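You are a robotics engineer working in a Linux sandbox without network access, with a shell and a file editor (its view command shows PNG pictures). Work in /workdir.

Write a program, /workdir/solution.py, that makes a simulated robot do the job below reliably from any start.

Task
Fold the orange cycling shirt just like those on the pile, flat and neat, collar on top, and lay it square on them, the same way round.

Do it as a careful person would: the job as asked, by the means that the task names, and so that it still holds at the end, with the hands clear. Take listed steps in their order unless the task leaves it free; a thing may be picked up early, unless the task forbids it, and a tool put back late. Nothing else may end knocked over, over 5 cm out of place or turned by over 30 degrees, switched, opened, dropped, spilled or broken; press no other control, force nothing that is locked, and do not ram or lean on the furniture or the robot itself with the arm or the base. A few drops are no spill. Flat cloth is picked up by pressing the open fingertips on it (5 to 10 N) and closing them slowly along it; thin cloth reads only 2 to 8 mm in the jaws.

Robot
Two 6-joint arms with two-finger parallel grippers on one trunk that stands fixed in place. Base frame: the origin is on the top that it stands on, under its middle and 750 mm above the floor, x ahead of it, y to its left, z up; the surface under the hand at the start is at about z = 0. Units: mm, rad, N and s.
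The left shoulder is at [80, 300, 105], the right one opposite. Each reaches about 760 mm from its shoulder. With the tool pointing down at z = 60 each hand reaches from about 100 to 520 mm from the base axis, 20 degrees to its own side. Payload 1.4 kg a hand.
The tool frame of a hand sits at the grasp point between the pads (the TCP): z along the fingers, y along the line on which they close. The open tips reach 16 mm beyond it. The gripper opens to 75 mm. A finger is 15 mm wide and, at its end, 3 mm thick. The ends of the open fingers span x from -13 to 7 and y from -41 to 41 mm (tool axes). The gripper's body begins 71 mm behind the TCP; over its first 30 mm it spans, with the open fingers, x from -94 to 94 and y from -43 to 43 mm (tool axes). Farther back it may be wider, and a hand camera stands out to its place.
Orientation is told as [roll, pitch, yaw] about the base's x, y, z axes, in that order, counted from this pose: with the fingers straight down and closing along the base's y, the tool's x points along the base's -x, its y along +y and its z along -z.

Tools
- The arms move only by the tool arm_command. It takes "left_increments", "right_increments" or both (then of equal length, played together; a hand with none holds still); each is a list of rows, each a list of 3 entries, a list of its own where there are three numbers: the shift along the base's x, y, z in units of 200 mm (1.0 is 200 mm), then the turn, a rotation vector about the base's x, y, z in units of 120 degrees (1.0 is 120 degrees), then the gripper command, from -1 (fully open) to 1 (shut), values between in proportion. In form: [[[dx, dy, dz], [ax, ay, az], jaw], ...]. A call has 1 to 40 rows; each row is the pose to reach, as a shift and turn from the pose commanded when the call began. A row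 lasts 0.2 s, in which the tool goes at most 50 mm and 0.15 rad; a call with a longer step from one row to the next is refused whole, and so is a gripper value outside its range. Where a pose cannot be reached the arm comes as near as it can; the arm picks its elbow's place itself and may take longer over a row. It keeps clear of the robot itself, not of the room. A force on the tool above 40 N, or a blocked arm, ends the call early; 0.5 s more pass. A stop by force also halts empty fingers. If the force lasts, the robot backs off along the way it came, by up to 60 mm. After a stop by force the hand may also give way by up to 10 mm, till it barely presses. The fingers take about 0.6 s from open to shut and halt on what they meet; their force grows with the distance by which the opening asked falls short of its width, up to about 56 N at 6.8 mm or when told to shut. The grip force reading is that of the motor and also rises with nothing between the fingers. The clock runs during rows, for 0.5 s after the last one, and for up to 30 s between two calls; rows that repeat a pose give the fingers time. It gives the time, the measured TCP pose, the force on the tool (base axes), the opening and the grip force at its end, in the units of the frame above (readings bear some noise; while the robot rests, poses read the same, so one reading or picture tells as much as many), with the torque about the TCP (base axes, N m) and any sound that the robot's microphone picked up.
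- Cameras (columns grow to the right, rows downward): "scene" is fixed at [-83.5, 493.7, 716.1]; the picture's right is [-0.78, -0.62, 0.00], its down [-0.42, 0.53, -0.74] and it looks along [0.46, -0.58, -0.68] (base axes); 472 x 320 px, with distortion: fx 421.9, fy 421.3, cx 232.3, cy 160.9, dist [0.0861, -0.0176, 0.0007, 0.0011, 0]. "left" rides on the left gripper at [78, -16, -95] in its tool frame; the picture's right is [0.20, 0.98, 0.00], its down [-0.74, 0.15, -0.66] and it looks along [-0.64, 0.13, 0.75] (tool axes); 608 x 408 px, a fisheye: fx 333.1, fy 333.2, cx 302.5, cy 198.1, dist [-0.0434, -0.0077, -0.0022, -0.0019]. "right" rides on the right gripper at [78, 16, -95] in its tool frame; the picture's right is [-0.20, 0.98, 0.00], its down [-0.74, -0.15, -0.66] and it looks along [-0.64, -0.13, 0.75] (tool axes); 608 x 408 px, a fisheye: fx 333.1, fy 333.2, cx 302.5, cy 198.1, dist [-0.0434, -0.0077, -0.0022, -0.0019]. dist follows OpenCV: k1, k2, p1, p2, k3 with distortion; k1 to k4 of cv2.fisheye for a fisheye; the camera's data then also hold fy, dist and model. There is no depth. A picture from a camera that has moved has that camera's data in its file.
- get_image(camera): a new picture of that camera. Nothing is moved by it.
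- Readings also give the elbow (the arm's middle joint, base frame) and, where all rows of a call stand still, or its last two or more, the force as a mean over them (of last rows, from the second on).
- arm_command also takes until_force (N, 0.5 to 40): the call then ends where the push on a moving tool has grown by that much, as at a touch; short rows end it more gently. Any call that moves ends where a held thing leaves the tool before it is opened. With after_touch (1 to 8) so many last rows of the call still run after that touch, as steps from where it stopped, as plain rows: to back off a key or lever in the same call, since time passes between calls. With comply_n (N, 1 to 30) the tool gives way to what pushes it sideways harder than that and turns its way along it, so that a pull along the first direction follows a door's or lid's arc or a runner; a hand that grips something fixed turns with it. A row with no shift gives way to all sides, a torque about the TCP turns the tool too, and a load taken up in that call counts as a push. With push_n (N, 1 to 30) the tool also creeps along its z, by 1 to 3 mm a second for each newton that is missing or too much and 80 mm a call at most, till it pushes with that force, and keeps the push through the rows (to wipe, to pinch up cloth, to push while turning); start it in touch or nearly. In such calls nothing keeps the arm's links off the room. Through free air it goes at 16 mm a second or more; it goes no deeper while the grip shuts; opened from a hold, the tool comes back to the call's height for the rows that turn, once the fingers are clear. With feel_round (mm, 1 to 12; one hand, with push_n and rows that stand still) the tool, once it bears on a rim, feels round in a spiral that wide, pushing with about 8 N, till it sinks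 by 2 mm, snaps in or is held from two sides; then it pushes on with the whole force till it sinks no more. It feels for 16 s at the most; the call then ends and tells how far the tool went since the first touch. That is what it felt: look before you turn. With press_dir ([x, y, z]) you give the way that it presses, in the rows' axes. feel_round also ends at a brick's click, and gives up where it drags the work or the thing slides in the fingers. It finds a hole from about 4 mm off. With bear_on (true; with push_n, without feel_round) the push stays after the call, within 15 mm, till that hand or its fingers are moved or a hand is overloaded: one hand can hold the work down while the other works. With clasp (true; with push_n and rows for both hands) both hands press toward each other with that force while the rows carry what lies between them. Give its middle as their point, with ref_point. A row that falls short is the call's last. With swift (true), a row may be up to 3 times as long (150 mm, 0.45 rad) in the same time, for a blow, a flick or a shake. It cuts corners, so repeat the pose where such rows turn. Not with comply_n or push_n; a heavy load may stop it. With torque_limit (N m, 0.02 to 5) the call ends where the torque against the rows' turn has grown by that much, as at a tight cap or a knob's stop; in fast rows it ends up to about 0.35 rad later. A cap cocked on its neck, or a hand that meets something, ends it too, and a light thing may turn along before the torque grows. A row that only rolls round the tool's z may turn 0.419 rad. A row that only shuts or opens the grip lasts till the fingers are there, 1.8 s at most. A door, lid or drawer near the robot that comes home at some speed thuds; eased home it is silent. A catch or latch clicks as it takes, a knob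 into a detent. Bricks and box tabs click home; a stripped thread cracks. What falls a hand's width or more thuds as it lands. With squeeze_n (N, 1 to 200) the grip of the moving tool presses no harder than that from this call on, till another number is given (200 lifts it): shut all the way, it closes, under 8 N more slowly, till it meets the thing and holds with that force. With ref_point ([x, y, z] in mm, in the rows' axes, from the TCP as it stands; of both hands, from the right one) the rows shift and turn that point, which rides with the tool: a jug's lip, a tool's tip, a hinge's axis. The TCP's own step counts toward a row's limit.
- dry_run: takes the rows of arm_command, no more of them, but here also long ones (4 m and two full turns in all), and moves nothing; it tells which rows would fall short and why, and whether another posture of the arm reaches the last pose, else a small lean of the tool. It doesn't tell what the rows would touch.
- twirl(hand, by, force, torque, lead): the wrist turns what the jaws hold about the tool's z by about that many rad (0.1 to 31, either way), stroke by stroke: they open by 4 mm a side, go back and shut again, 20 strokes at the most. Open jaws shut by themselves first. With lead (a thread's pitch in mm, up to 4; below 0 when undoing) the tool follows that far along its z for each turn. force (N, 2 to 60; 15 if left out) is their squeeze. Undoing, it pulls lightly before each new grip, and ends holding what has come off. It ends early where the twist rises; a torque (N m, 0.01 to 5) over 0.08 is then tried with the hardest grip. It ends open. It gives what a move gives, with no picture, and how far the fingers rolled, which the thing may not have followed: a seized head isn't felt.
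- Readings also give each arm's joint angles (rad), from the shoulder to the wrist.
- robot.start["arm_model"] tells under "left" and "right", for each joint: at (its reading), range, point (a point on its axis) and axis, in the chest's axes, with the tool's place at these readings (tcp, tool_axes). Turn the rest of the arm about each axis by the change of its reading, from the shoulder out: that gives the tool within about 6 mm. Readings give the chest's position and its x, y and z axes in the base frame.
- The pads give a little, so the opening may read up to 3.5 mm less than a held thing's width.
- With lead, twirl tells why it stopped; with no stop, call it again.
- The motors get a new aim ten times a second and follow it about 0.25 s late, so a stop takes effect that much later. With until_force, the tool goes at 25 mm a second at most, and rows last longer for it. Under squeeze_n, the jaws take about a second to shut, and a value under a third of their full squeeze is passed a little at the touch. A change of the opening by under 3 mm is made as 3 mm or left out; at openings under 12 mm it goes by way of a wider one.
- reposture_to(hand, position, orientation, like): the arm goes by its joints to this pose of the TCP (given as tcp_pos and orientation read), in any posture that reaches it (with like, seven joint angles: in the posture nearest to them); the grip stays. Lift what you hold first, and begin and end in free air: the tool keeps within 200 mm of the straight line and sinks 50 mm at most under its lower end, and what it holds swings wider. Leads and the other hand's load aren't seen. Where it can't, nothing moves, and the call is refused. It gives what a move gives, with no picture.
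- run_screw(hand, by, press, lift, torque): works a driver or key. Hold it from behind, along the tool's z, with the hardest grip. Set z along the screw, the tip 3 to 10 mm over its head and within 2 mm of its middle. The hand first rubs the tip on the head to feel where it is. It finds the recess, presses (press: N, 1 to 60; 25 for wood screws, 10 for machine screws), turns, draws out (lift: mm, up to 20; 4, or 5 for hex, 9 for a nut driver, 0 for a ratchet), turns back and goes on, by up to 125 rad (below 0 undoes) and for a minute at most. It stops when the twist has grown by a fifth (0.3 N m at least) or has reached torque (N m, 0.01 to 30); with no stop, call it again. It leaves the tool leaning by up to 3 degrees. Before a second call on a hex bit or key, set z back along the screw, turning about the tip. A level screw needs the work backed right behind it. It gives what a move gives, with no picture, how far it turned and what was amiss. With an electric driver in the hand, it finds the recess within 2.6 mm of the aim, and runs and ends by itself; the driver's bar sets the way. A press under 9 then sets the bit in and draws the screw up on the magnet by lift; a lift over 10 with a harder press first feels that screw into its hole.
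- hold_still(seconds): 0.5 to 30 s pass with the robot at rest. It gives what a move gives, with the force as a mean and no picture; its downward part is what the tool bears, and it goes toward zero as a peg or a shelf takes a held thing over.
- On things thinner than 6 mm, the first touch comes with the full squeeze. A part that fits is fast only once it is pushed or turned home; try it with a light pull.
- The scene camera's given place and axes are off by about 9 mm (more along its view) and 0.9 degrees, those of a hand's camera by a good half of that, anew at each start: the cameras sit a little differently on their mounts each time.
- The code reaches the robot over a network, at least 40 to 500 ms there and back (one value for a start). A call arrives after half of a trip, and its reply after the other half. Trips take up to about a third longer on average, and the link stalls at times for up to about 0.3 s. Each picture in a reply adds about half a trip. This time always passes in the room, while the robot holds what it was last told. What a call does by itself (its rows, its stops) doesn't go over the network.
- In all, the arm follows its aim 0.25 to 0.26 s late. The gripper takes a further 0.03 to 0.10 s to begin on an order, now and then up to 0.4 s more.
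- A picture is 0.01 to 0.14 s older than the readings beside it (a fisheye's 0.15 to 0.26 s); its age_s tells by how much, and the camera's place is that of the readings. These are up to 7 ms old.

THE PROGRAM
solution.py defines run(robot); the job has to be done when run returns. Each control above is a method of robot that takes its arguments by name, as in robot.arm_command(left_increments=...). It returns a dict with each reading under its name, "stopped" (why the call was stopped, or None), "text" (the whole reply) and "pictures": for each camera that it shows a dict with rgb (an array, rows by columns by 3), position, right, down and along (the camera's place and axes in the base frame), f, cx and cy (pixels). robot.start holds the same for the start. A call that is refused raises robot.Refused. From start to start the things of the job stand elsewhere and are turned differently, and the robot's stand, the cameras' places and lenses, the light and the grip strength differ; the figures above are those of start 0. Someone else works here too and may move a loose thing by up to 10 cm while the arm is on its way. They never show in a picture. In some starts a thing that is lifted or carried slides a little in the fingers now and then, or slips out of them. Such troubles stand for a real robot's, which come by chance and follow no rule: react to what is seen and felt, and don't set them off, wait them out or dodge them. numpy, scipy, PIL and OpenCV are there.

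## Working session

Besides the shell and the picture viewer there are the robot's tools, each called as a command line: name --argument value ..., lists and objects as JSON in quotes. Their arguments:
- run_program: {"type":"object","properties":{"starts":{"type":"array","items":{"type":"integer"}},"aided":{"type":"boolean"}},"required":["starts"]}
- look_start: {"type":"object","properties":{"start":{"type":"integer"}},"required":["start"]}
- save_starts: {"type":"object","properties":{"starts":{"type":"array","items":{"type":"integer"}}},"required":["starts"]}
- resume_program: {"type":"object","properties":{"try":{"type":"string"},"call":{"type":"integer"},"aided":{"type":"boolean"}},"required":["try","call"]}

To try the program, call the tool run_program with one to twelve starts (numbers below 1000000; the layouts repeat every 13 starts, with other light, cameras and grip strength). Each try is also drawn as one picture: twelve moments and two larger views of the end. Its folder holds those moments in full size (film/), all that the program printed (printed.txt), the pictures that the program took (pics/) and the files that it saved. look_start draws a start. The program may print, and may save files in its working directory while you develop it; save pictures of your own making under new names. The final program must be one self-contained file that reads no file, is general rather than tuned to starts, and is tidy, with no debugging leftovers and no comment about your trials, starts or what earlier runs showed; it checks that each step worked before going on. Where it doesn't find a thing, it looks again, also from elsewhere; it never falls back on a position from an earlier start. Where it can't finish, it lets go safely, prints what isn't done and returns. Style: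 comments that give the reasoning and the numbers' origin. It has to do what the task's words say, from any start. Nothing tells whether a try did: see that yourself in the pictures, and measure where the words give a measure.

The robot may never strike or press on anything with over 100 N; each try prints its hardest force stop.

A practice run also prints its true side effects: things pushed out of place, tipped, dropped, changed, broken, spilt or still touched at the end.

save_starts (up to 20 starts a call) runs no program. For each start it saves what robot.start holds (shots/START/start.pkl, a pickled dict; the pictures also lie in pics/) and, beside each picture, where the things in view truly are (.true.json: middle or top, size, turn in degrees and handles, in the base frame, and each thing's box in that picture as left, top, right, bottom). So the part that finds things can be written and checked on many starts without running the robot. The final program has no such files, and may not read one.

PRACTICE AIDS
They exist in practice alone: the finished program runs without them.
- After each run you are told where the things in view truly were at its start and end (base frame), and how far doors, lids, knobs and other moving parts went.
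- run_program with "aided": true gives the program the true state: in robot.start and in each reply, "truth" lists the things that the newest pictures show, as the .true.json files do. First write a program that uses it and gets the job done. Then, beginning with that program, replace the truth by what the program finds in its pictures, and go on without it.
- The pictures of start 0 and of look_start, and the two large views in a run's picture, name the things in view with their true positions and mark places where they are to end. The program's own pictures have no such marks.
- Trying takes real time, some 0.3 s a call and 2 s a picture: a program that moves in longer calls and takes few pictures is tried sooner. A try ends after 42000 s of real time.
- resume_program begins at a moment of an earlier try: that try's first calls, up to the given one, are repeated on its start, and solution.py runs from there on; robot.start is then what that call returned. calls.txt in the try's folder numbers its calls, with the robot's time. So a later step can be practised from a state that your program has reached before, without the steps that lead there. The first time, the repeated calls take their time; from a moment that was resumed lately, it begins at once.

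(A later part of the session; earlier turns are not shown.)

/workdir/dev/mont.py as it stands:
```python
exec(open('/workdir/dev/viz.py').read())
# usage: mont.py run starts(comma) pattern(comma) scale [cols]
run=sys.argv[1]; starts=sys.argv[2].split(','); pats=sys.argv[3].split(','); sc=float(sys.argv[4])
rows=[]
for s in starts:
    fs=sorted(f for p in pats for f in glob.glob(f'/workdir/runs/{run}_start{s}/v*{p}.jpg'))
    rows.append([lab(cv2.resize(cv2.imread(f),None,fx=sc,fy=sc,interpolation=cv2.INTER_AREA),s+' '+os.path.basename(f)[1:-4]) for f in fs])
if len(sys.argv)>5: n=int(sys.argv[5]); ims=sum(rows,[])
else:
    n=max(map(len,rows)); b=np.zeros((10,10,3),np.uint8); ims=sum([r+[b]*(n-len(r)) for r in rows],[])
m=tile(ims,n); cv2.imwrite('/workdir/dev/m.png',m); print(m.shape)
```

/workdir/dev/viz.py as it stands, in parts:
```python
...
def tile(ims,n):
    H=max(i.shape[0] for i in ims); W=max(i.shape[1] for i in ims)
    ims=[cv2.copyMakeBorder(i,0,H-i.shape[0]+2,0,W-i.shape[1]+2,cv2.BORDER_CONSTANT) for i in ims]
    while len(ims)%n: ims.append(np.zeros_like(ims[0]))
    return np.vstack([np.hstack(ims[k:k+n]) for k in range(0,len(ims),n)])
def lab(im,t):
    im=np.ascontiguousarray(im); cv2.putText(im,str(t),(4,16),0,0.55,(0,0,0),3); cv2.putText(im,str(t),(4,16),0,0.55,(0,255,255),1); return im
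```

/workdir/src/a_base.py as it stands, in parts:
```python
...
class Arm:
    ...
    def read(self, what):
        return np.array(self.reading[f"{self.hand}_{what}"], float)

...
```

run_program --starts '[0,1,2,3,4,5,7,8,9,10,11,12]' --aided true

```text
start 0: the program ran to its end; ended at 138 s after 79 calls; force stops 0; side effects: none; picture: runs/007_start0/film.png
truly, at the start (base frame, mm): orange cycling shirt middle [280.0, -11.0, 2.0], its own corners (two of the hem, then the upper outer ends) [[526.0, 133.0, 2.0], [495.0, -199.0, 2.0], [143.0, -252.0, 3.0], [189.0, 251.0, 3.0]], the middle of its top edge [78.0, 8.0, 2.0], 100% lying open; folded blue shirt middle [341.0, 448.0, 31.0], turned 63.0 degrees; folded yellow shirt middle [337.0, 455.0, 10.0], turned 60.0 degrees
truly, at the end (base frame, mm): orange cycling shirt middle [376.0, 389.0, 38.0], its own corners (two of the hem, then the upper outer ends) [[278.0, 480.0, 43.0], [467.0, 475.0, 16.0], [342.0, 320.0, 28.0], [363.0, 348.0, 54.0]], the middle of its top edge [308.0, 220.0, 2.0], 36% lying open; folded blue shirt middle [341.0, 461.0, 31.0], turned 70.0 degrees; folded yellow shirt middle [337.0, 455.0, 10.0], turned 60.0 degrees
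stop fold_in_half stopped in row 2 (left hand): the arm was blocked (arm near 
stop fold_in_half stopped in row 2 (left hand): the arm was blocked (arm near

start 1: the program ran to its end; ended at 158 s after 80 calls; force stops 0; side effects: none; picture: runs/007_start1/film.png
truly, at the start (base frame, mm): orange cycling shirt middle [297.0, 34.0, 2.0], its own corners (two of the hem, then the upper outer ends) [[529.0, 200.0, 2.0], [528.0, -133.0, 2.0], [182.0, -218.0, 3.0], [183.0, 287.0, 3.0]], the middle of its top edge [94.0, 34.0, 2.0], 100% lying open; folded blue shirt middle [287.0, 499.0, 31.0], turned 101.0 degrees; folded yellow shirt middle [273.0, 498.0, 10.0], turned 99.0 degrees
truly, at the end (base frame, mm): orange cycling shirt middle [273.0, 382.0, 21.0], its own corners (two of the hem, then the upper outer ends) [[126.0, 539.0, 10.0], [217.0, 546.0, 46.0], [286.0, 269.0, 26.0], [383.0, 338.0, 9.0]], the middle of its top edge [383.0, 221.0, 2.0], 47% lying open; folded blue shirt middle [284.0, 509.0, 31.0], turned 90.0 degrees
truly, parts that move: olive e-bike rear brake lever turns from 0 (shut) to 24 (open) degrees: -0 at the start, -0 to -0 on the way, -0 at the end
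stop fold_in_half stopped in row 1 (left hand): the arm was blocked (forearm o
stop fold_in_half stopped in row 1 (left hand): the arm was blocked (forearm o

start 2: the program ran to its end; ended at 215 s after 100 calls; force stops 0; side effects: none; picture: runs/007_start2/film.png
truly, at the start (base frame, mm): orange cycling shirt middle [274.0, -3.0, 2.0], its own corners (two of the hem, then the upper outer ends) [[509.0, 159.0, 2.0], [502.0, -174.0, 2.0], [154.0, -253.0, 3.0], [164.0, 252.0, 3.0]], the middle of its top edge [71.0, 1.0, 2.0], 100% lying open; folded blue shirt middle [323.0, 481.0, 31.0], turned 121.0 degrees; folded yellow shirt middle [310.0, 486.0, 10.0], turned 118.0 degrees
truly, at the end (base frame, mm): orange cycling shirt middle [352.0, 466.0, 49.0], its own corners (two of the hem, then the upper outer ends) [[304.0, 428.0, 49.0], [321.0, 554.0, 43.0], [287.0, 510.0, 67.0], [333.0, 467.0, 46.0]], the middle of its top edge [349.0, 377.0, 16.0], 23% lying open; folded blue shirt middle [304.0, 552.0, 31.0], turned 134.0 degrees; folded yellow shirt middle [309.0, 496.0, 10.0], turned 121.0 degrees
stop fold_in_half stopped in row 1 (left hand): the arm was blocked (arm near 
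stop fold_in_half stopped in row 1 (left hand): the arm was blocked (arm near 
stop fold_in_half stopped in row 1 (left hand): the arm was blocked (arm near 
stop fold_in_half stopped in row 1 (left hand): the arm was blocked (arm near 
stop fold_in_half stopped in row 12 (right hand): the arm was blocked; the com
stop fold_in_half stopped in row 12 (right hand): the arm was blocked; the com

start 3: the program ran to its end; ended at 141 s after 65 calls; force stops 0; side effects: none; picture: runs/007_start3/film.png
truly, at the start (base frame, mm): orange cycling shirt middle [297.0, 11.0, 2.0], its own corners (two of the hem, then the upper outer ends) [[521.0, 187.0, 2.0], [535.0, -146.0, 2.0], [193.0, -246.0, 3.0], [172.0, 258.0, 3.0]], the middle of its top edge [94.0, 2.0, 2.0], 100% lying open; folded blue shirt middle [295.0, 458.0, 31.0], turned 63.0 degrees; folded yellow shirt middle [292.0, 465.0, 10.0], turned 60.0 degrees
truly, at the end (base frame, mm): orange cycling shirt middle [341.0, -14.0, 15.0], its own corners (two of the hem, then the upper outer ends) [[294.0, -72.0, 39.0], [315.0, 37.0, 15.0], [396.0, -17.0, 28.0], [360.0, 1.0, 16.0]], the middle of its top edge [500.0, 35.0, 2.0], 28% lying open; folded blue shirt middle [295.0, 458.0, 31.0], turned 63.0 degrees; folded yellow shirt middle [292.0, 465.0, 10.0], turned 60.0 degrees
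stop lay stopped in row 6 (right hand): the arm was blocked (forearm 
Not done: the left arm was stopped on its way (stopped in row 6 (right hand): the arm was blocked (forearm on the other arm); the commanded pose is now the measured one)

start 4: the program ran to its end; ended at 183 s after 95 calls; force stops 0; side effects: none; picture: runs/007_start4/film.png
truly, at the start (base frame, mm): orange cycling shirt middle [429.0, -236.0, 2.0], its own corners (two of the hem, then the upper outer ends) [[448.0, 49.0, 2.0], [705.0, -163.0, 2.0], [552.0, -485.0, 3.0], [162.0, -165.0, 3.0]], the middle of its top edge [301.0, -393.0, 2.0], 100% lying open; folded blue shirt middle [285.0, 125.0, 31.0], turned 130.0 degrees; folded yellow shirt middle [269.0, 127.0, 10.0], turned 128.0 degrees
truly, at the end (base frame, mm): orange cycling shirt middle [341.0, -141.0, 17.0], its own corners (two of the hem, then the upper outer ends) [[310.0, -212.0, 33.0], [261.0, -174.0, 5.0], [335.0, -153.0, 15.0], [336.0, -102.0, 8.0]], the middle of its top edge [433.0, -220.0, 2.0], 23% lying open; olive e-bike rear brake lever middle [9.0, -475.0, 332.0], turned to -0.0 degrees (shut 0.0, open 24.0); folded blue shirt middle [285.0, 125.0, 31.0], turned 130.0 degrees; folded yellow shirt middle [269.0, 127.0, 10.0], turned 128.0 degrees
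truly, parts that move: olive e-bike rear brake lever turns from 0 (shut) to 24 (open) degrees: -0 at the start, -0 to -0 on the way, -0 at the end

start 5: the program ran to its end; ended at 179 s after 95 calls; force stops 0; side effects: none; picture: runs/007_start5/film.png
truly, at the start (base frame, mm): orange cycling shirt middle [410.0, -261.0, 2.0], its own corners (two of the hem, then the upper outer ends) [[453.0, 22.0, 2.0], [691.0, -211.0, 2.0], [510.0, -519.0, 3.0], [149.0, -166.0, 3.0]], the middle of its top edge [268.0, -405.0, 2.0], 100% lying open; folded blue shirt middle [271.0, 107.0, 31.0], turned 139.0 degrees; folded yellow shirt middle [258.0, 101.0, 10.0], turned 136.0 degrees
truly, at the end (base frame, mm): orange cycling shirt middle [414.0, -143.0, 13.0], its own corners (two of the hem, then the upper outer ends) [[467.0, -186.0, 30.0], [516.0, -49.0, 2.0], [430.0, -203.0, 10.0], [375.0, -84.0, 7.0]], the middle of its top edge [491.0, -113.0, 2.0], 24% lying open; folded blue shirt middle [271.0, 107.0, 31.0], turned 139.0 degrees; folded yellow shirt middle [258.0, 101.0, 10.0], turned 136.0 degrees
truly, parts that move: olive e-bike rear brake lever turns from 0 (shut) to 24 (open) degrees: -0 at the start, -0 to -0 on the way, -0 at the end
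stop lay stopped in row 1 (left hand): the arm was blocked (forearm o
stop lay stopped in row 1 (left hand): the arm was blocked (forearm o

start 7: the program ran to its end; ended at 201 s after 131 calls; force stops 0; side effects: none; picture: runs/007_start7/film.png
truly, at the start (base frame, mm): orange cycling shirt middle [278.0, -9.0, 2.0], its own corners (two of the hem, then the upper outer ends) [[511.0, 155.0, 2.0], [508.0, -178.0, 2.0], [160.0, -260.0, 3.0], [167.0, 244.0, 3.0]], the middle of its top edge [75.0, -7.0, 2.0], 100% lying open; folded blue shirt middle [282.0, 479.0, 31.0], turned 66.0 degrees; folded yellow shirt middle [277.0, 485.0, 10.0], turned 64.0 degrees
truly, at the end (base frame, mm): orange cycling shirt middle [286.0, 402.0, 36.0], its own corners (two of the hem, then the upper outer ends) [[309.0, 466.0, 77.0], [334.0, 538.0, 43.0], [328.0, 395.0, 71.0], [306.0, 359.0, 49.0]], the middle of its top edge [354.0, 239.0, 2.0], 31% lying open; folded blue shirt middle [284.0, 525.0, 31.0], turned 68.0 degrees; folded yellow shirt middle [276.0, 505.0, 10.0], turned 65.0 degrees
stop lay stopped in row 2 (left hand): the arm was blocked (arm near 
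stop lay stopped in row 2 (left hand): the arm was blocked (arm near 
stop lay stopped in row 16 (left hand): the held thing left the tool;
stop lay stopped in row 16 (left hand): the held thing left the tool;
stop lay stopped in row 2 (left hand): the arm was blocked (forearm o
stop lay stopped in row 2 (left hand): the arm was blocked (forearm o

start 8: the program ran to its end; ended at 177 s after 112 calls; force stops 0; side effects: none; picture: runs/007_start8/film.png
truly, at the start (base frame, mm): orange cycling shirt middle [284.0, -15.0, 2.0], its own corners (two of the hem, then the upper outer ends) [[499.0, 173.0, 2.0], [530.0, -159.0, 2.0], [193.0, -277.0, 3.0], [146.0, 226.0, 3.0]], the middle of its top edge [82.0, -34.0, 2.0], 100% lying open; folded blue shirt middle [338.0, 400.0, 31.0], turned 86.0 degrees; folded yellow shirt middle [328.0, 412.0, 10.0], turned 83.0 degrees
truly, at the end (base frame, mm): orange cycling shirt middle [337.0, 330.0, 42.0], its own corners (two of the hem, then the upper outer ends) [[416.0, 237.0, 24.0], [407.0, 382.0, 43.0], [317.0, 285.0, 40.0], [346.0, 288.0, 38.0]], the middle of its top edge [393.0, 205.0, 2.0], 30% lying open; folded blue shirt middle [338.0, 400.0, 31.0], turned 86.0 degrees; folded yellow shirt middle [328.0, 412.0, 10.0], turned 83.0 degrees
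stop lay stopped in row 1 (left hand): the arm was blocked (arm near 
stop lay stopped in row 1 (left hand): the arm was blocked (arm near

start 9: the program ran to its end; ended at 179 s after 113 calls; force stops 0; side effects: none; picture: runs/007_start9/film.png
truly, at the start (base frame, mm): orange cycling shirt middle [288.0, 51.0, 2.0], its own corners (two of the hem, then the upper outer ends) [[530.0, 202.0, 2.0], [508.0, -130.0, 2.0], [156.0, -193.0, 3.0], [190.0, 311.0, 3.0]], the middle of its top edge [86.0, 65.0, 2.0], 100% lying open; folded blue shirt middle [333.0, 397.0, 31.0], turned 85.0 degrees; folded yellow shirt middle [323.0, 410.0, 10.0], turned 83.0 degrees
truly, at the end (base frame, mm): orange cycling shirt middle [336.0, 344.0, 44.0], its own corners (two of the hem, then the upper outer ends) [[230.0, 343.0, 43.0], [425.0, 479.0, 41.0], [313.0, 257.0, 38.0], [410.0, 301.0, 45.0]], the middle of its top edge [407.0, 207.0, 2.0], 32% lying open; folded blue shirt middle [333.0, 397.0, 31.0], turned 85.0 degrees; folded yellow shirt middle [323.0, 410.0, 10.0], turned 83.0 degrees
stop lay stopped in row 6 (right hand): the arm was blocked (forearm 
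stop lay stopped in row 6 (right hand): the arm was blocked (forearm

start 10: the program ran to its end; ended at 187 s after 96 calls; force stops 0; side effects: none; picture: runs/007_start10/film.png
truly, at the start (base frame, mm): orange cycling shirt middle [448.0, -278.0, 2.0], its own corners (two of the hem, then the upper outer ends) [[526.0, -3.0, 2.0], [733.0, -264.0, 2.0], [516.0, -546.0, 3.0], [202.0, -151.0, 3.0]], the middle of its top edge [290.0, -404.0, 2.0], 100% lying open; folded blue shirt middle [266.0, 142.0, 31.0], turned 139.0 degrees; folded yellow shirt middle [253.0, 136.0, 10.0], turned 136.0 degrees
truly, at the end (base frame, mm): orange cycling shirt middle [397.0, -172.0, 14.0], its own corners (two of the hem, then the upper outer ends) [[419.0, -303.0, 20.0], [273.0, -243.0, 19.0], [429.0, -180.0, 10.0], [429.0, -89.0, 9.0]], the middle of its top edge [514.0, -176.0, 2.0], 30% lying open; olive e-bike rear brake lever middle [9.0, -475.0, 332.0], turned to -0.0 degrees (shut 0.0, open 24.0); folded blue shirt middle [260.0, 140.0, 31.0], turned 136.0 degrees; folded yellow shirt middle [253.0, 136.0, 10.0], turned 136.0 degrees
truly, parts that move: olive e-bike rear brake lever turns from 0 (shut) to 24 (open) degrees: -0 at the start, -0 to -0 on the way, -0 at the end
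stop fold_sleeve stopped in row 8 (right hand): the held thing left the tool;
stop fold_in_half stopped in row 1 (right hand): the held thing left the tool;
stop fold_in_half stopped in row 1 (right hand): the held thing left the tool;

start 11: the program ran to its end; ended at 179 s after 100 calls; force stops 0; side effects: none; picture: runs/007_start11/film.png
truly, at the start (base frame, mm): orange cycling shirt middle [431.0, -251.0, 2.0], its own corners (two of the hem, then the upper outer ends) [[508.0, 24.0, 2.0], [716.0, -235.0, 2.0], [500.0, -519.0, 3.0], [184.0, -126.0, 3.0]], the middle of its top edge [273.0, -378.0, 2.0], 100% lying open; folded blue shirt middle [240.0, 99.0, 31.0], turned 129.0 degrees; folded yellow shirt middle [224.0, 103.0, 10.0], turned 126.0 degrees
truly, at the end (base frame, mm): orange cycling shirt middle [459.0, -116.0, 11.0], its own corners (two of the hem, then the upper outer ends) [[321.0, 19.0, 36.0], [407.0, 74.0, 15.0], [500.0, -107.0, 20.0], [468.0, -180.0, 12.0]], the middle of its top edge [594.0, -251.0, 2.0], 42% lying open; folded blue shirt middle [240.0, 99.0, 31.0], turned 129.0 degrees; folded yellow shirt middle [224.0, 103.0, 10.0], turned 126.0 degrees
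truly, parts that move: olive e-bike rear brake lever turns from 0 (shut) to 24 (open) degrees: -0 at the start, -0 to -0 on the way, -0 at the end
stop fold_sleeve stopped in row 8 (right hand): the held thing left the tool;
stop lay stopped in row 1 (left hand): the arm was blocked (arm near 
stop lay stopped in row 1 (left hand): the arm was blocked (arm near 
k.py", line 53, in _answer
Refused: row 1 steps farther than a row can; nothing moved

start 12: the program ran to its end; ended at 193 s after 87 calls; force stops 0; side effects: none; picture: runs/007_start12/film.png
truly, at the start (base frame, mm): orange cycling shirt middle [420.0, -245.0, 2.0], its own corners (two of the hem, then the upper outer ends) [[440.0, 39.0, 2.0], [696.0, -173.0, 2.0], [542.0, -494.0, 3.0], [153.0, -173.0, 3.0]], the middle of its top edge [291.0, -401.0, 2.0], 100% lying open; folded blue shirt middle [284.0, 119.0, 31.0], turned 134.0 degrees; folded yellow shirt middle [270.0, 119.0, 10.0], turned 132.0 degrees
truly, at the end (base frame, mm): orange cycling shirt middle [501.0, -51.0, 10.0], its own corners (two of the hem, then the upper outer ends) [[322.0, -165.0, 12.0], [303.0, -18.0, 6.0], [543.0, -41.0, 21.0], [578.0, -9.0, 10.0]], the middle of its top edge [664.0, 13.0, -32.0], 36% lying open; olive e-bike rear brake lever middle [9.0, -475.0, 332.0], turned to -0.0 degrees (shut 0.0, open 24.0); folded blue shirt middle [284.0, 119.0, 31.0], turned 134.0 degrees; folded yellow shirt middle [270.0, 119.0, 10.0], turned 132.0 degrees
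truly, parts that move: olive e-bike rear brake lever turns from 0 (shut) to 24 (open) degrees: -0 at the start, -0 to -0 on the way, -0 at the end
stop fold_in_half stopped in row 2 (left hand): the arm was blocked (hand on t
stop fold_in_half stopped in row 2 (left hand): the arm was blocked (hand on t
```

```bash
cd /workdir && python3 dev/mont.py 007 0,1,2,3,7,8,9 top,pack,final 0.42; for s in 0 1 2 3 7 8 9 4 5 10 11 12; do echo "-- $s $(grep VARIANT runs/007_start$s/log.txt | cut -c9-) $(grep GAP runs/007_start$s/log.txt | sed 's/GAP //; s/fold_//' | tr '\n' ';')"; grep -E "stopped" runs/007_start$s/log.txt | head -2 | sed -E 's/ F \[.*gap/ gap/; s/ +/ /g; s/; the commanded.*//; s/stopped in//' | cut -c1-200; done
```

```text
(1540, 1820, 3)
-- 0 {'half': 'collar', 'sleeve': 'c', 'lift': 85} sleeve 4.2;sleeve 3.8;in_half 0.0 0.0;draw_up 2.9;
 t=88.0 l n=6 tip [173. 63. 132.] err [-17. 1. -56.] lean 7 hd 98 gap 30.4 q [ 0.9 -0.1 1.8 1.3 1.5 1.1]  row 2 (left hand): the arm was blocked (arm near the other arm)
 t=88.0 r n=6 tip [117. -31. 86.] err [-18. -0. -59.] lean 10 hd 86 gap 30.1 q [ 1.1 -0. 2. 1.1 1.4 1.2]  row 2 (left hand): the arm was blocked (arm near the other arm)
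-- 1 {'half': 'collar', 'sleeve': 'b', 'lift': 65, 'by_aim': True} sleeve 3.6;sleeve 3.6;in_half 0.0 0.0;draw_up 3.1;
 t=84.1 l n=2 tip [153. 105. 123.] err [44. 4. 66.] lean 2 hd 94 gap 47.6 q [ 1. -0.2 1.9 1.3 1.6 1. ]  row 1 (left hand): the arm was blocked (forearm on the other arm)
 t=84.1 r n=2 tip [107. -44. 119.] err [-3. -3. 63.] lean 7 hd 91 gap 47.6 q [ 1.2 -0. 1.8 1.3 1.5 1.1]  row 1 (left hand): the arm was blocked (forearm on the other arm)
-- 2 {'half': 'collar', 'sleeve': 'c', 'lift': 100, 'vh': 145, 'corners': True} sleeve 2.8;sleeve 2.8;corner 2.4;corner 1.6;in_half 3.2 0.0;draw_up 3.6;
 t=129.3 l n=2 tip [141. 58. 124.] err [42. 8. 67.] lean 8 hd 97 gap 47.6 q [ 1. -0.1 1.9 1.3 1.5 1.1]  row 1 (left hand): the arm was blocked (arm near the other arm)
 t=129.3 r n=2 tip [ 98. -54. 111.] err [-0. -3. 54.] lean 9 hd 84 gap 47.6 q [ 1.2 -0.2 2. 1.2 1.4 1.3]  row 1 (left hand): the arm was blocked (arm near the other arm)
-- 3 {'sleeve': 'c', 'by_aim': True, 'vh': 80} sleeve 3.3;sleeve 2.4;in_half 4.2 4.2;
 t=140.6 l n=6 tip [304. 72. 121.] err [83. 65. 9.] lean 5 hd 40 gap 41.7 q [ 0.8 0.3 1.4 1.3 1.6 -0.1] swift  row 6 (right hand): the arm was blocked (forearm on the other arm)
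-- 7 {'sleeve': 'a', 'vh': 145, 'corners': True, 'lift': 70} sleeve 2.1;sleeve 2.2;corner 2.0;corner 2.5;in_half 3.2 2.7;lay 0.0 0.0;draw_up 3.6;
 t=142.6 l n=8 tip [245. 33. 90.] err [ 3. 1. 91.] lean 2 hd 22 gap 42.4 q [ 1. 0.3 1.5 1.3 1.6 -0.2]  row 2 (left hand): the arm was blocked (arm near the other arm)
 t=142.6 r n=8 tip [ 327. -143. 123.] err [ 26. -33. 124.] lean 2 hd -173 gap 42.1 q [ 0.6 0.2 1.6 1.4 1.5 -1.1]  row 2 (left hand): the arm was blocked (arm near the other arm)
-- 8 {'sleeve': 'c', 'lift': 100} sleeve 2.6;sleeve 2.5;in_half 4.7 6.4;lay 0.0 0.0;draw_up 3.4;
 t=124.8 l n=3 tip [338. 125. 133.] err [50. 69. 76.] lean 5 hd 18 gap 41.8 q [ 0.6 0.3 1.4 1.4 1.6 -0.6]  row 1 (left hand): the arm was blocked (arm near the other arm)
 t=124.8 r n=3 tip [283. -67. 118.] err [ 2. 1. 60.] lean 0 hd 177 gap 41.8 q [ 0.9 0.3 1.4 1.4 1.6 -0.6]  row 1 (left hand): the arm was blocked (arm near the other arm)
-- 9 {'sleeve': 'b', 'lift': 85} sleeve 2.7;sleeve 3.7;in_half 0.0 2.6;lay 0.0 0.0;draw_up 5.3;
 t=126.5 l n=26 tip [273. 31. 94.] err [ 90. -71. -212.] lean 20 hd 21 gap 0.0 q [ 0.9 0.1 1.8 0.9 1.5 -0.3]  row 6 (right hand): the arm was blocked (forearm on the other arm)
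 t=126.5 r n=26 tip [ 210. -108. 85.] err [ 24. -51. -211.] lean 7 hd -163 gap 0.0 q [ 1. 0. 1.9 1.3 1.5 -0.9]  row 6 (right hand): the arm was blocked (forearm on the other arm)
-- 4 {'sleeve': 'c'} sleeve 3.1;sleeve 3.5;in_half 5.9 0.0;lay 0.0 0.0;
-- 5 {'sleeve': 'b'} sleeve 2.4;sleeve 3.3;in_half 6.4 0.0;lay 0.0 0.0;
 t=153.6 l n=2 tip [338. -74. 119.] err [17. 46. 60.] lean 18 hd 24 gap 42.0 q [ 0.9 0.6 0.9 1.3 1.6 -0.2]  row 1 (left hand): the arm was blocked (forearm on the other arm)
 t=153.6 r n=2 tip [ 354. -235. 114.] err [-0. -3. 57.] lean 1 hd -162 gap 42.5 q [ 0.4 0.1 1.7 1.4 1.6 -1.5]  row 1 (left hand): the arm was blocked (forearm on the other arm)
-- 10 {'sleeve': 'a', 'by_aim': True} sleeve 2.0;sleeve 3.3;in_half 6.6 0.0;lay 0.0 0.0;
 t=36.1 r n=9 tip [ 252. -144. 4.] err [-1. -2. 14.] lean 2 hd 96 gap 4.2 q [0.6 0.1 2.1 0.9 1.6 0.5]  row 8 (right hand): the held thing left the tool
 t=111.6 l n=11 tip [515. -2. 28.] err [ 167. 83. -113.] lean 15 hd -63 gap 6.6 q [ 0.7 1. 0.7 1.3 1.8 -1.9]  row 1 (right hand): the held thing left the tool
-- 11 {'sleeve': 'c', 'vh': 145, 'corners': True} sleeve 3.8;sleeve 2.9;corner 2.2;corner 2.9;in_half 0.0 0.0;lay 0.0 0.0;
 t=59.6 r n=9 tip [ 522. -445. 6.] err [2. 2. 7.] lean 7 hd 72 gap 5.1 q [-0.3 1. 0.8 1.3 1.6 0. ] push_n  row 8 (right hand): the held thing left the tool
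 t=172.1 l n=4 tip [364. 118. 120.] err [34. 73. 63.] lean 3 hd -4 gap 41.9 q [ 0.6 0.4 1.3 1.4 1.5 -1. ]  row 1 (left hand): the arm was blocked (arm near the other arm)
-- 12 {'sleeve': 'c', 'half': 'collar'} sleeve 2.4;sleeve 3.1;in_half 0.0 0.0;draw_up 0.0;
 t=113.1 l n=3 tip [ 217. -181. 110.] err [43. 29. 55.] lean 9 hd 139 gap 48.3 q [1.2 0.8 0.8 1.4 1.6 2. ]  row 2 (left hand): the arm was blocked (hand on the other arm)
 t=113.1 r n=3 tip [ 185. -306. 116.] err [-31. -32. 59.] lean 16 hd 137 gap 47.6 q [ 0.1 -0.2 2. 1.6 1.6 -0.7]  row 2 (left hand): the arm was blocked (hand on the other arm)
```

View /workdir/dev/m.png

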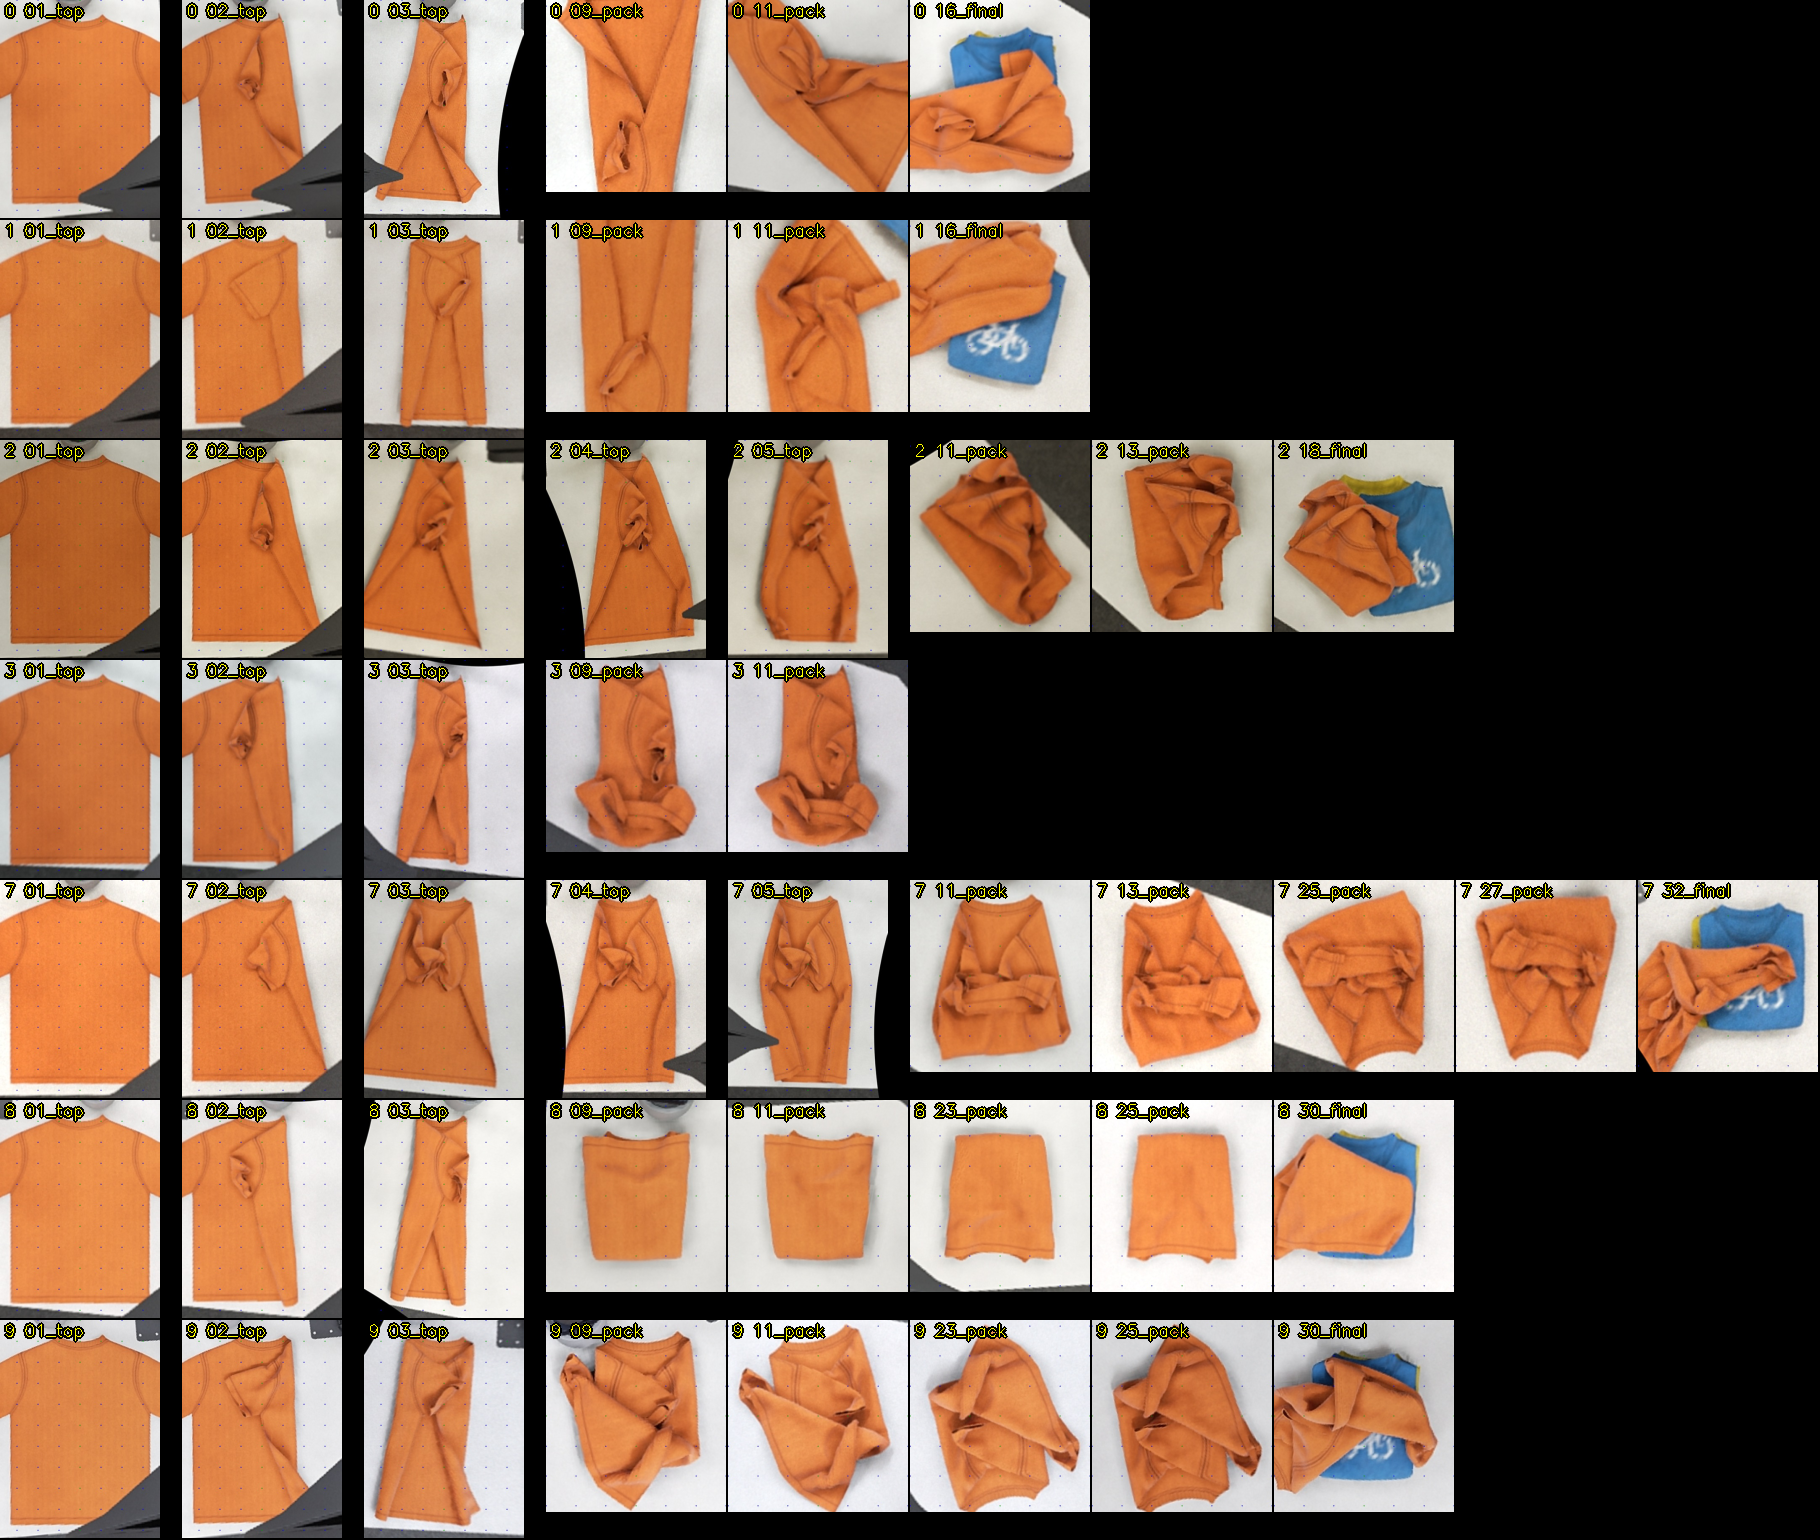

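```bash
cd /workdir && for s in 3 7 8; do echo "-- $s"; sed -n '/== fold_in_half/,/PACKET/p' runs/007_start$s/log.txt | grep -v swift | sed -E 's/ +/ /g' | cut -c1-150 | tail -9; done; sed -n '/== draw_up/,$p' runs/007_start8/log.txt | grep -v swift | sed -E 's/ +/ /g' | cut -c1-150; grep PACKET runs/007_start8/log.txt; python3 - <<'E'
import pickle
M=pickle.load(open('/workdir/runs/007_start7/moves.pkl','rb'))
seen=set()
for m in M:
    t=m['text']; k=t.split('\n')[0][:40]
    if k not in seen and not k.startswith('time'): seen.add(k); print(repr(t[:330]))
print([m['text'] for m in M if 'push_n' in m['o']][0][:300])
E
python3 dev/mont.py 007 8 'draw_up_*,fold_in_half_*' 0.55 5
```

```text
-- 3
 t=104.2 r n=5 tip [519. -49. 16.] err [-3. 3. -9.] lean 17 hd 96 F [ 0.7 1.7 -0.8] gap 4.2 q [0.5 1. 0.8 1.1 1.7 0.4] 
GAP fold_in_half 4.2 4.2
 t=106.7 l n=11 tip [367. 77. 125.] err [ 59. -2. -15.] lean 3 hd 96 F [-0.7 0.8 -0.3] gap 4.2 q [0.6 0.5 1.1 1.5 1.6 0.7] 
 t=106.7 r n=11 tip [365. -48. 123.] err [ 43. 2. -16.] lean 6 hd 96 F [-0.2 -0.8 -1.4] gap 4.2 q [0.6 0.5 1.1 1.4 1.6 0.5] 
 t=108.8 l n=14 tip [358. 75. 126.] err [253. 1. 99.] lean 3 hd 96 F [ 4.4 -2. 1.3] gap 4.2 q [0.6 0.5 1.1 1.5 1.6 0.7] 
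 t=108.8 r n=14 tip [345. -46. 124.] err [223. 9. 99.] lean 5 hd 96 F [ 1. -1.9 -0.1] gap 4.2 q [0.7 0.5 1.1 1.4 1.6 0.6] 
 t=110.1 l n=6 tip [356. 76. 124.] err [ 19. 0. -57.] lean 3 hd 96 F [ 2.6 -0.3 1. ] gap 29.7 q [0.6 0.5 1.2 1.5 1.6 0.7] 
 t=110.1 r n=6 tip [337. -44. 126.] err [ 12. 6. -52.] lean 4 hd 96 F [2.3 2.1 1.5] gap 30.0 q [0.7 0.5 1.1 1.4 1.6 0.6] 
PACKET right [230. 8.] 2.2 297.0 142.0
-- 7
 t=104.3 r n=2 tip [522. -52. 9.] err [ 5. 3. -17.] lean 17 hd 93 F [-3.8 -0.8 1.5] gap 2.7 q [0.5 1. 0.8 1.1 1.7 0.4] 
GAP fold_in_half 3.2 2.7
 t=107.3 l n=12 tip [315. 74. 132.] err [ 4. 3. -7.] lean 3 hd 92 F [ 0.3 -1. 1. ] gap 3.2 q [0.6 0.3 1.3 1.4 1.6 0.7] 
 t=107.3 r n=12 tip [321. -66. 130.] err [ 4. -3. -9.] lean 4 hd 92 F [2.5 1.6 0.5] gap 2.7 q [0.7 0.4 1.3 1.4 1.6 0.6] 
 t=108.8 l n=12 tip [275. 67. 127.] err [166. 12. 100.] lean 2 hd 92 F [ 2. -1.5 0.7] gap 3.2 q [0.7 0.3 1.5 1.4 1.6 0.8] 
 t=108.8 r n=12 tip [295. -69. 126.] err [175. 8. 101.] lean 2 hd 92 F [ 0.9 0.2 -0.3] gap 2.7 q [0.7 0.3 1.4 1.4 1.6 0.7] 
 t=110.7 l n=6 tip [266. 69. 182.] err [9. 2. 1.] lean 10 hd 92 F [-0.5 0.8 -2. ] gap 30.2 q [0.8 0.1 1.4 1.5 1.6 0.8] 
 t=110.7 r n=6 tip [286. -70. 183.] err [ 9. -1. 2.] lean 10 hd 92 F [-1.2 -0.6 -1.9] gap 29.6 q [0.7 0.2 1.3 1.5 1.6 0.7] 
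PACKET right [217. -3.] 1.0 266.0 197.0
-- 8
 t=90.2 r n=2 tip [533. -48. 6.] err [ 8. 12. -20.] lean 19 hd 102 F [2.5 3.2 3.5] gap 6.4 q [0.5 1. 0.8 1. 1.6 0.3] 
GAP fold_in_half 4.7 6.4
 t=93.3 l n=12 tip [297. 60. 132.] err [ 2. 2. -7.] lean 3 hd 102 F [-1.6 0.6 -1.8] gap 4.7 q [0.7 0.3 1.4 1.4 1.6 0.9] 
 t=93.3 r n=12 tip [324. -78. 125.] err [ 1. -2. -14.] lean 3 hd 101 F [3.2 2.6 1.7] gap 6.4 q [0.6 0.4 1.3 1.4 1.6 0.4] 
 t=95.3 l n=12 tip [201. 45. 108.] err [102. 7. 83.] lean 2 hd 102 F [ 2.3 -2.2 1.6] gap 4.7 q [0.9 0.1 1.7 1.3 1.6 1.1] 
 t=95.3 r n=12 tip [235. -88. 109.] err [112. 10. 83.] lean 1 hd 101 F [1.7 2.2 1.2] gap 6.2 q [0.8 0.1 1.7 1.3 1.6 0.6] 
 t=97.2 l n=6 tip [188. 52. 162.] err [4. 9. 2.] lean 3 hd 101 F [-1.6 1.4 -2.5] gap 29.8 q [1. 0.1 1.5 1.5 1.6 1.2] 
 t=97.2 r n=6 tip [225. -93. 165.] err [ 8. -3. 4.] lean 4 hd 102 F [-1.9 -0.8 -2.5] gap 29.9 q [0.8 0.1 1.5 1.5 1.6 0.6] 
PACKET right [190. -32.] 7.1 215.0 168.0
== draw_up
DRAW [-5.38 75.62] 291.14 113.43
PLAN left 0.0
 t=156.8 l n=2 tip [339. 183. 64.] err [ 2. -2. 7.] lean 2 hd 88 F [0.9 0.4 2.4] gap 45.5 q [0.3 0.3 1.7 1.2 1.5 0.3] 
 t=158.3 l n=4 tip [339. 183. 11.] err [ 3. -2. 13.] lean 2 hd 88 F [ 1.4 -0.7 5.9] gap 45.5 q [0.3 0.3 1.8 1. 1.5 0.3] 
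 t=162.0 l n=9 tip [339. 181. 6.] err [ 2. -4. 8.] lean 2 hd 88 F [ 0.8 -0.2 8.8] gap 3.4 q [0.3 0.3 1.9 0.9 1.5 0.3] push_n 
 t=163.2 l n=3 tip [334. 184. 17.] err [-3. -2. -9.] lean 2 hd 88 F [ 0.8 -1. -2.1] gap 3.4 q [0.3 0.3 1.8 1. 1.5 0.3] 
GAP draw_up 3.4
 t=165.6 l n=9 tip [336. 263. 96.] err [ 1. -2. -4.] lean 2 hd 88 F [ 0.1 0.1 -1.8] gap 3.4 q [0.1 0.2 1.7 1.3 1.5 0.1] 
 t=167.8 l n=7 tip [335. 346. 99.] err [ 1. -2. -1.] lean 2 hd 88 F [-1.3 0. -2. ] gap 3.4 q [-0.2 0.2 1.6 1.3 1.5 -0.2] 
 t=170.8 l n=11 tip [333. 471. 56.] err [ 1. -5. 2.] lean 2 hd 88 F [-3.1 -2.8 -0.2] gap 3.4 q [-0.5 0.4 1.6 1.2 1.6 -0.5] 
 t=172.8 l n=6 tip [336. 492. 116.] err [ 3. -2. 1.] lean 1 hd 88 F [-2.7 -1.3 -1.3] gap 35.8 q [-0.5 0.4 1.3 1.4 1.6 -0.6] 
real 3105
PACKET right [190. -32.] 7.1 215.0 168.0
PACKET right [384. -10.] 177.3 211.0 169.0
PACKET right [382. -10.] -2.6 210.0 169.0
PACKET left [339. 110.] 357.3 211.0 167.0
time: 31.9
left_tcp_pos: [216.7, 214.9, 17.7]
left_orientation: [-0.021, 0.197, -0.482]
left_wrist_force: [1.6, -1.7, 7.3]
left_mean force: [0.91, -1.6, 6.21]
left_wrist_torque: [0.03, 0.01, -0.04]
left_finger_gap: 2.1
left_grip_force: 56.7
left_joint angles: [0.478, 0.106, 0.0, 2.213, 1.019, 1.55, 
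(452, 1680, 3)
```

View /workdir/dev/m.png

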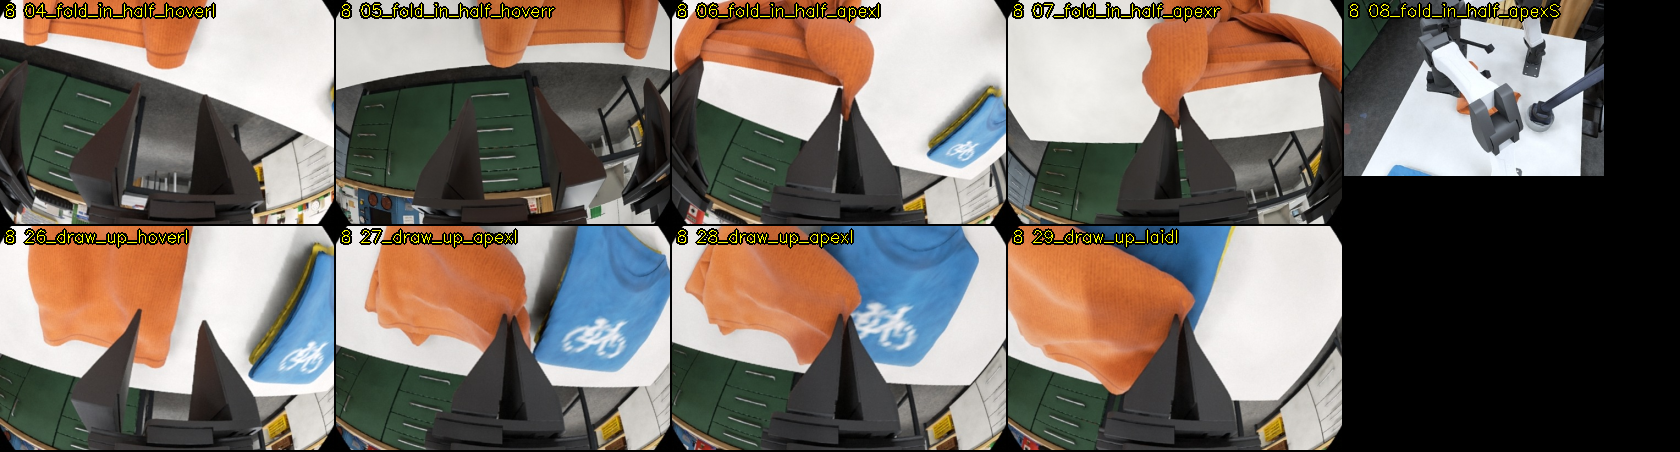

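```bash
cd /workdir && python3 - <<'E'
exec(open('/workdir/dev/viz.py').read())
fs=[f for s in (4,5,10,11,8,9) for f in sorted(glob.glob(f'/workdir/runs/007_start{s}/v*S.jpg'))[:2]]
print(len(fs))
ims=[lab(cv2.resize(cv2.imread(f),None,fx=1.25,fy=1.25,interpolation=cv2.INTER_CUBIC),f.split('/')[-2][4:]+f.split('/')[-1][:-4]) for f in fs[:9]]
cv2.imwrite('dev/m.png',tile(ims,3))
import pickle
st=pickle.load(open('shots/0/start.pkl','rb')); m=st['arm_model']['left']
for k in m: print(k,np.round(m[k],2).tolist())
E
```

```text
11
at [0.01, 0.44, 0.0, 1.32, 1.4, 1.57, 0.01]
range [[-2.58, 3.02], [-1.54, 2.06], [0.0, 0.0], [0.03, 3.05], [-1.54, 1.54], [0.03, 3.11], [-2.06, 2.06]]
point [[60.0, 300.0, -40.9], [80.0, 299.8, 0.0], [80.0, 299.8, 0.0], [193.0, 298.8, 238.6], [444.9, 296.7, 250.0], [482.8, 296.4, 175.1], [442.5, 296.5, 140.7]]
axis [[0.0, 0.0, -1.0], [0.01, 1.0, 0.0], [0.0, 0.0, 0.0], [0.01, 1.0, 0.0], [0.01, 1.0, 0.0], [1.0, -0.01, -0.02], [0.02, 0.01, 1.0]]Traceback (most recent call last):
  File "<stdin>", line 8, in <module>
    return _wrapfunc(a, 'round', decimals=decimals, out=out)
    return _wrapit(obj, method, *args, **kwds)
    result = getattr(arr, method)(*args, **kwds)
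numpy._core._exceptions._UFuncOutputCastingError: Cannot cast ufunc 'multiply' output from dtype('float64') to dtype('bool') with casting rule 'same_kind'
```

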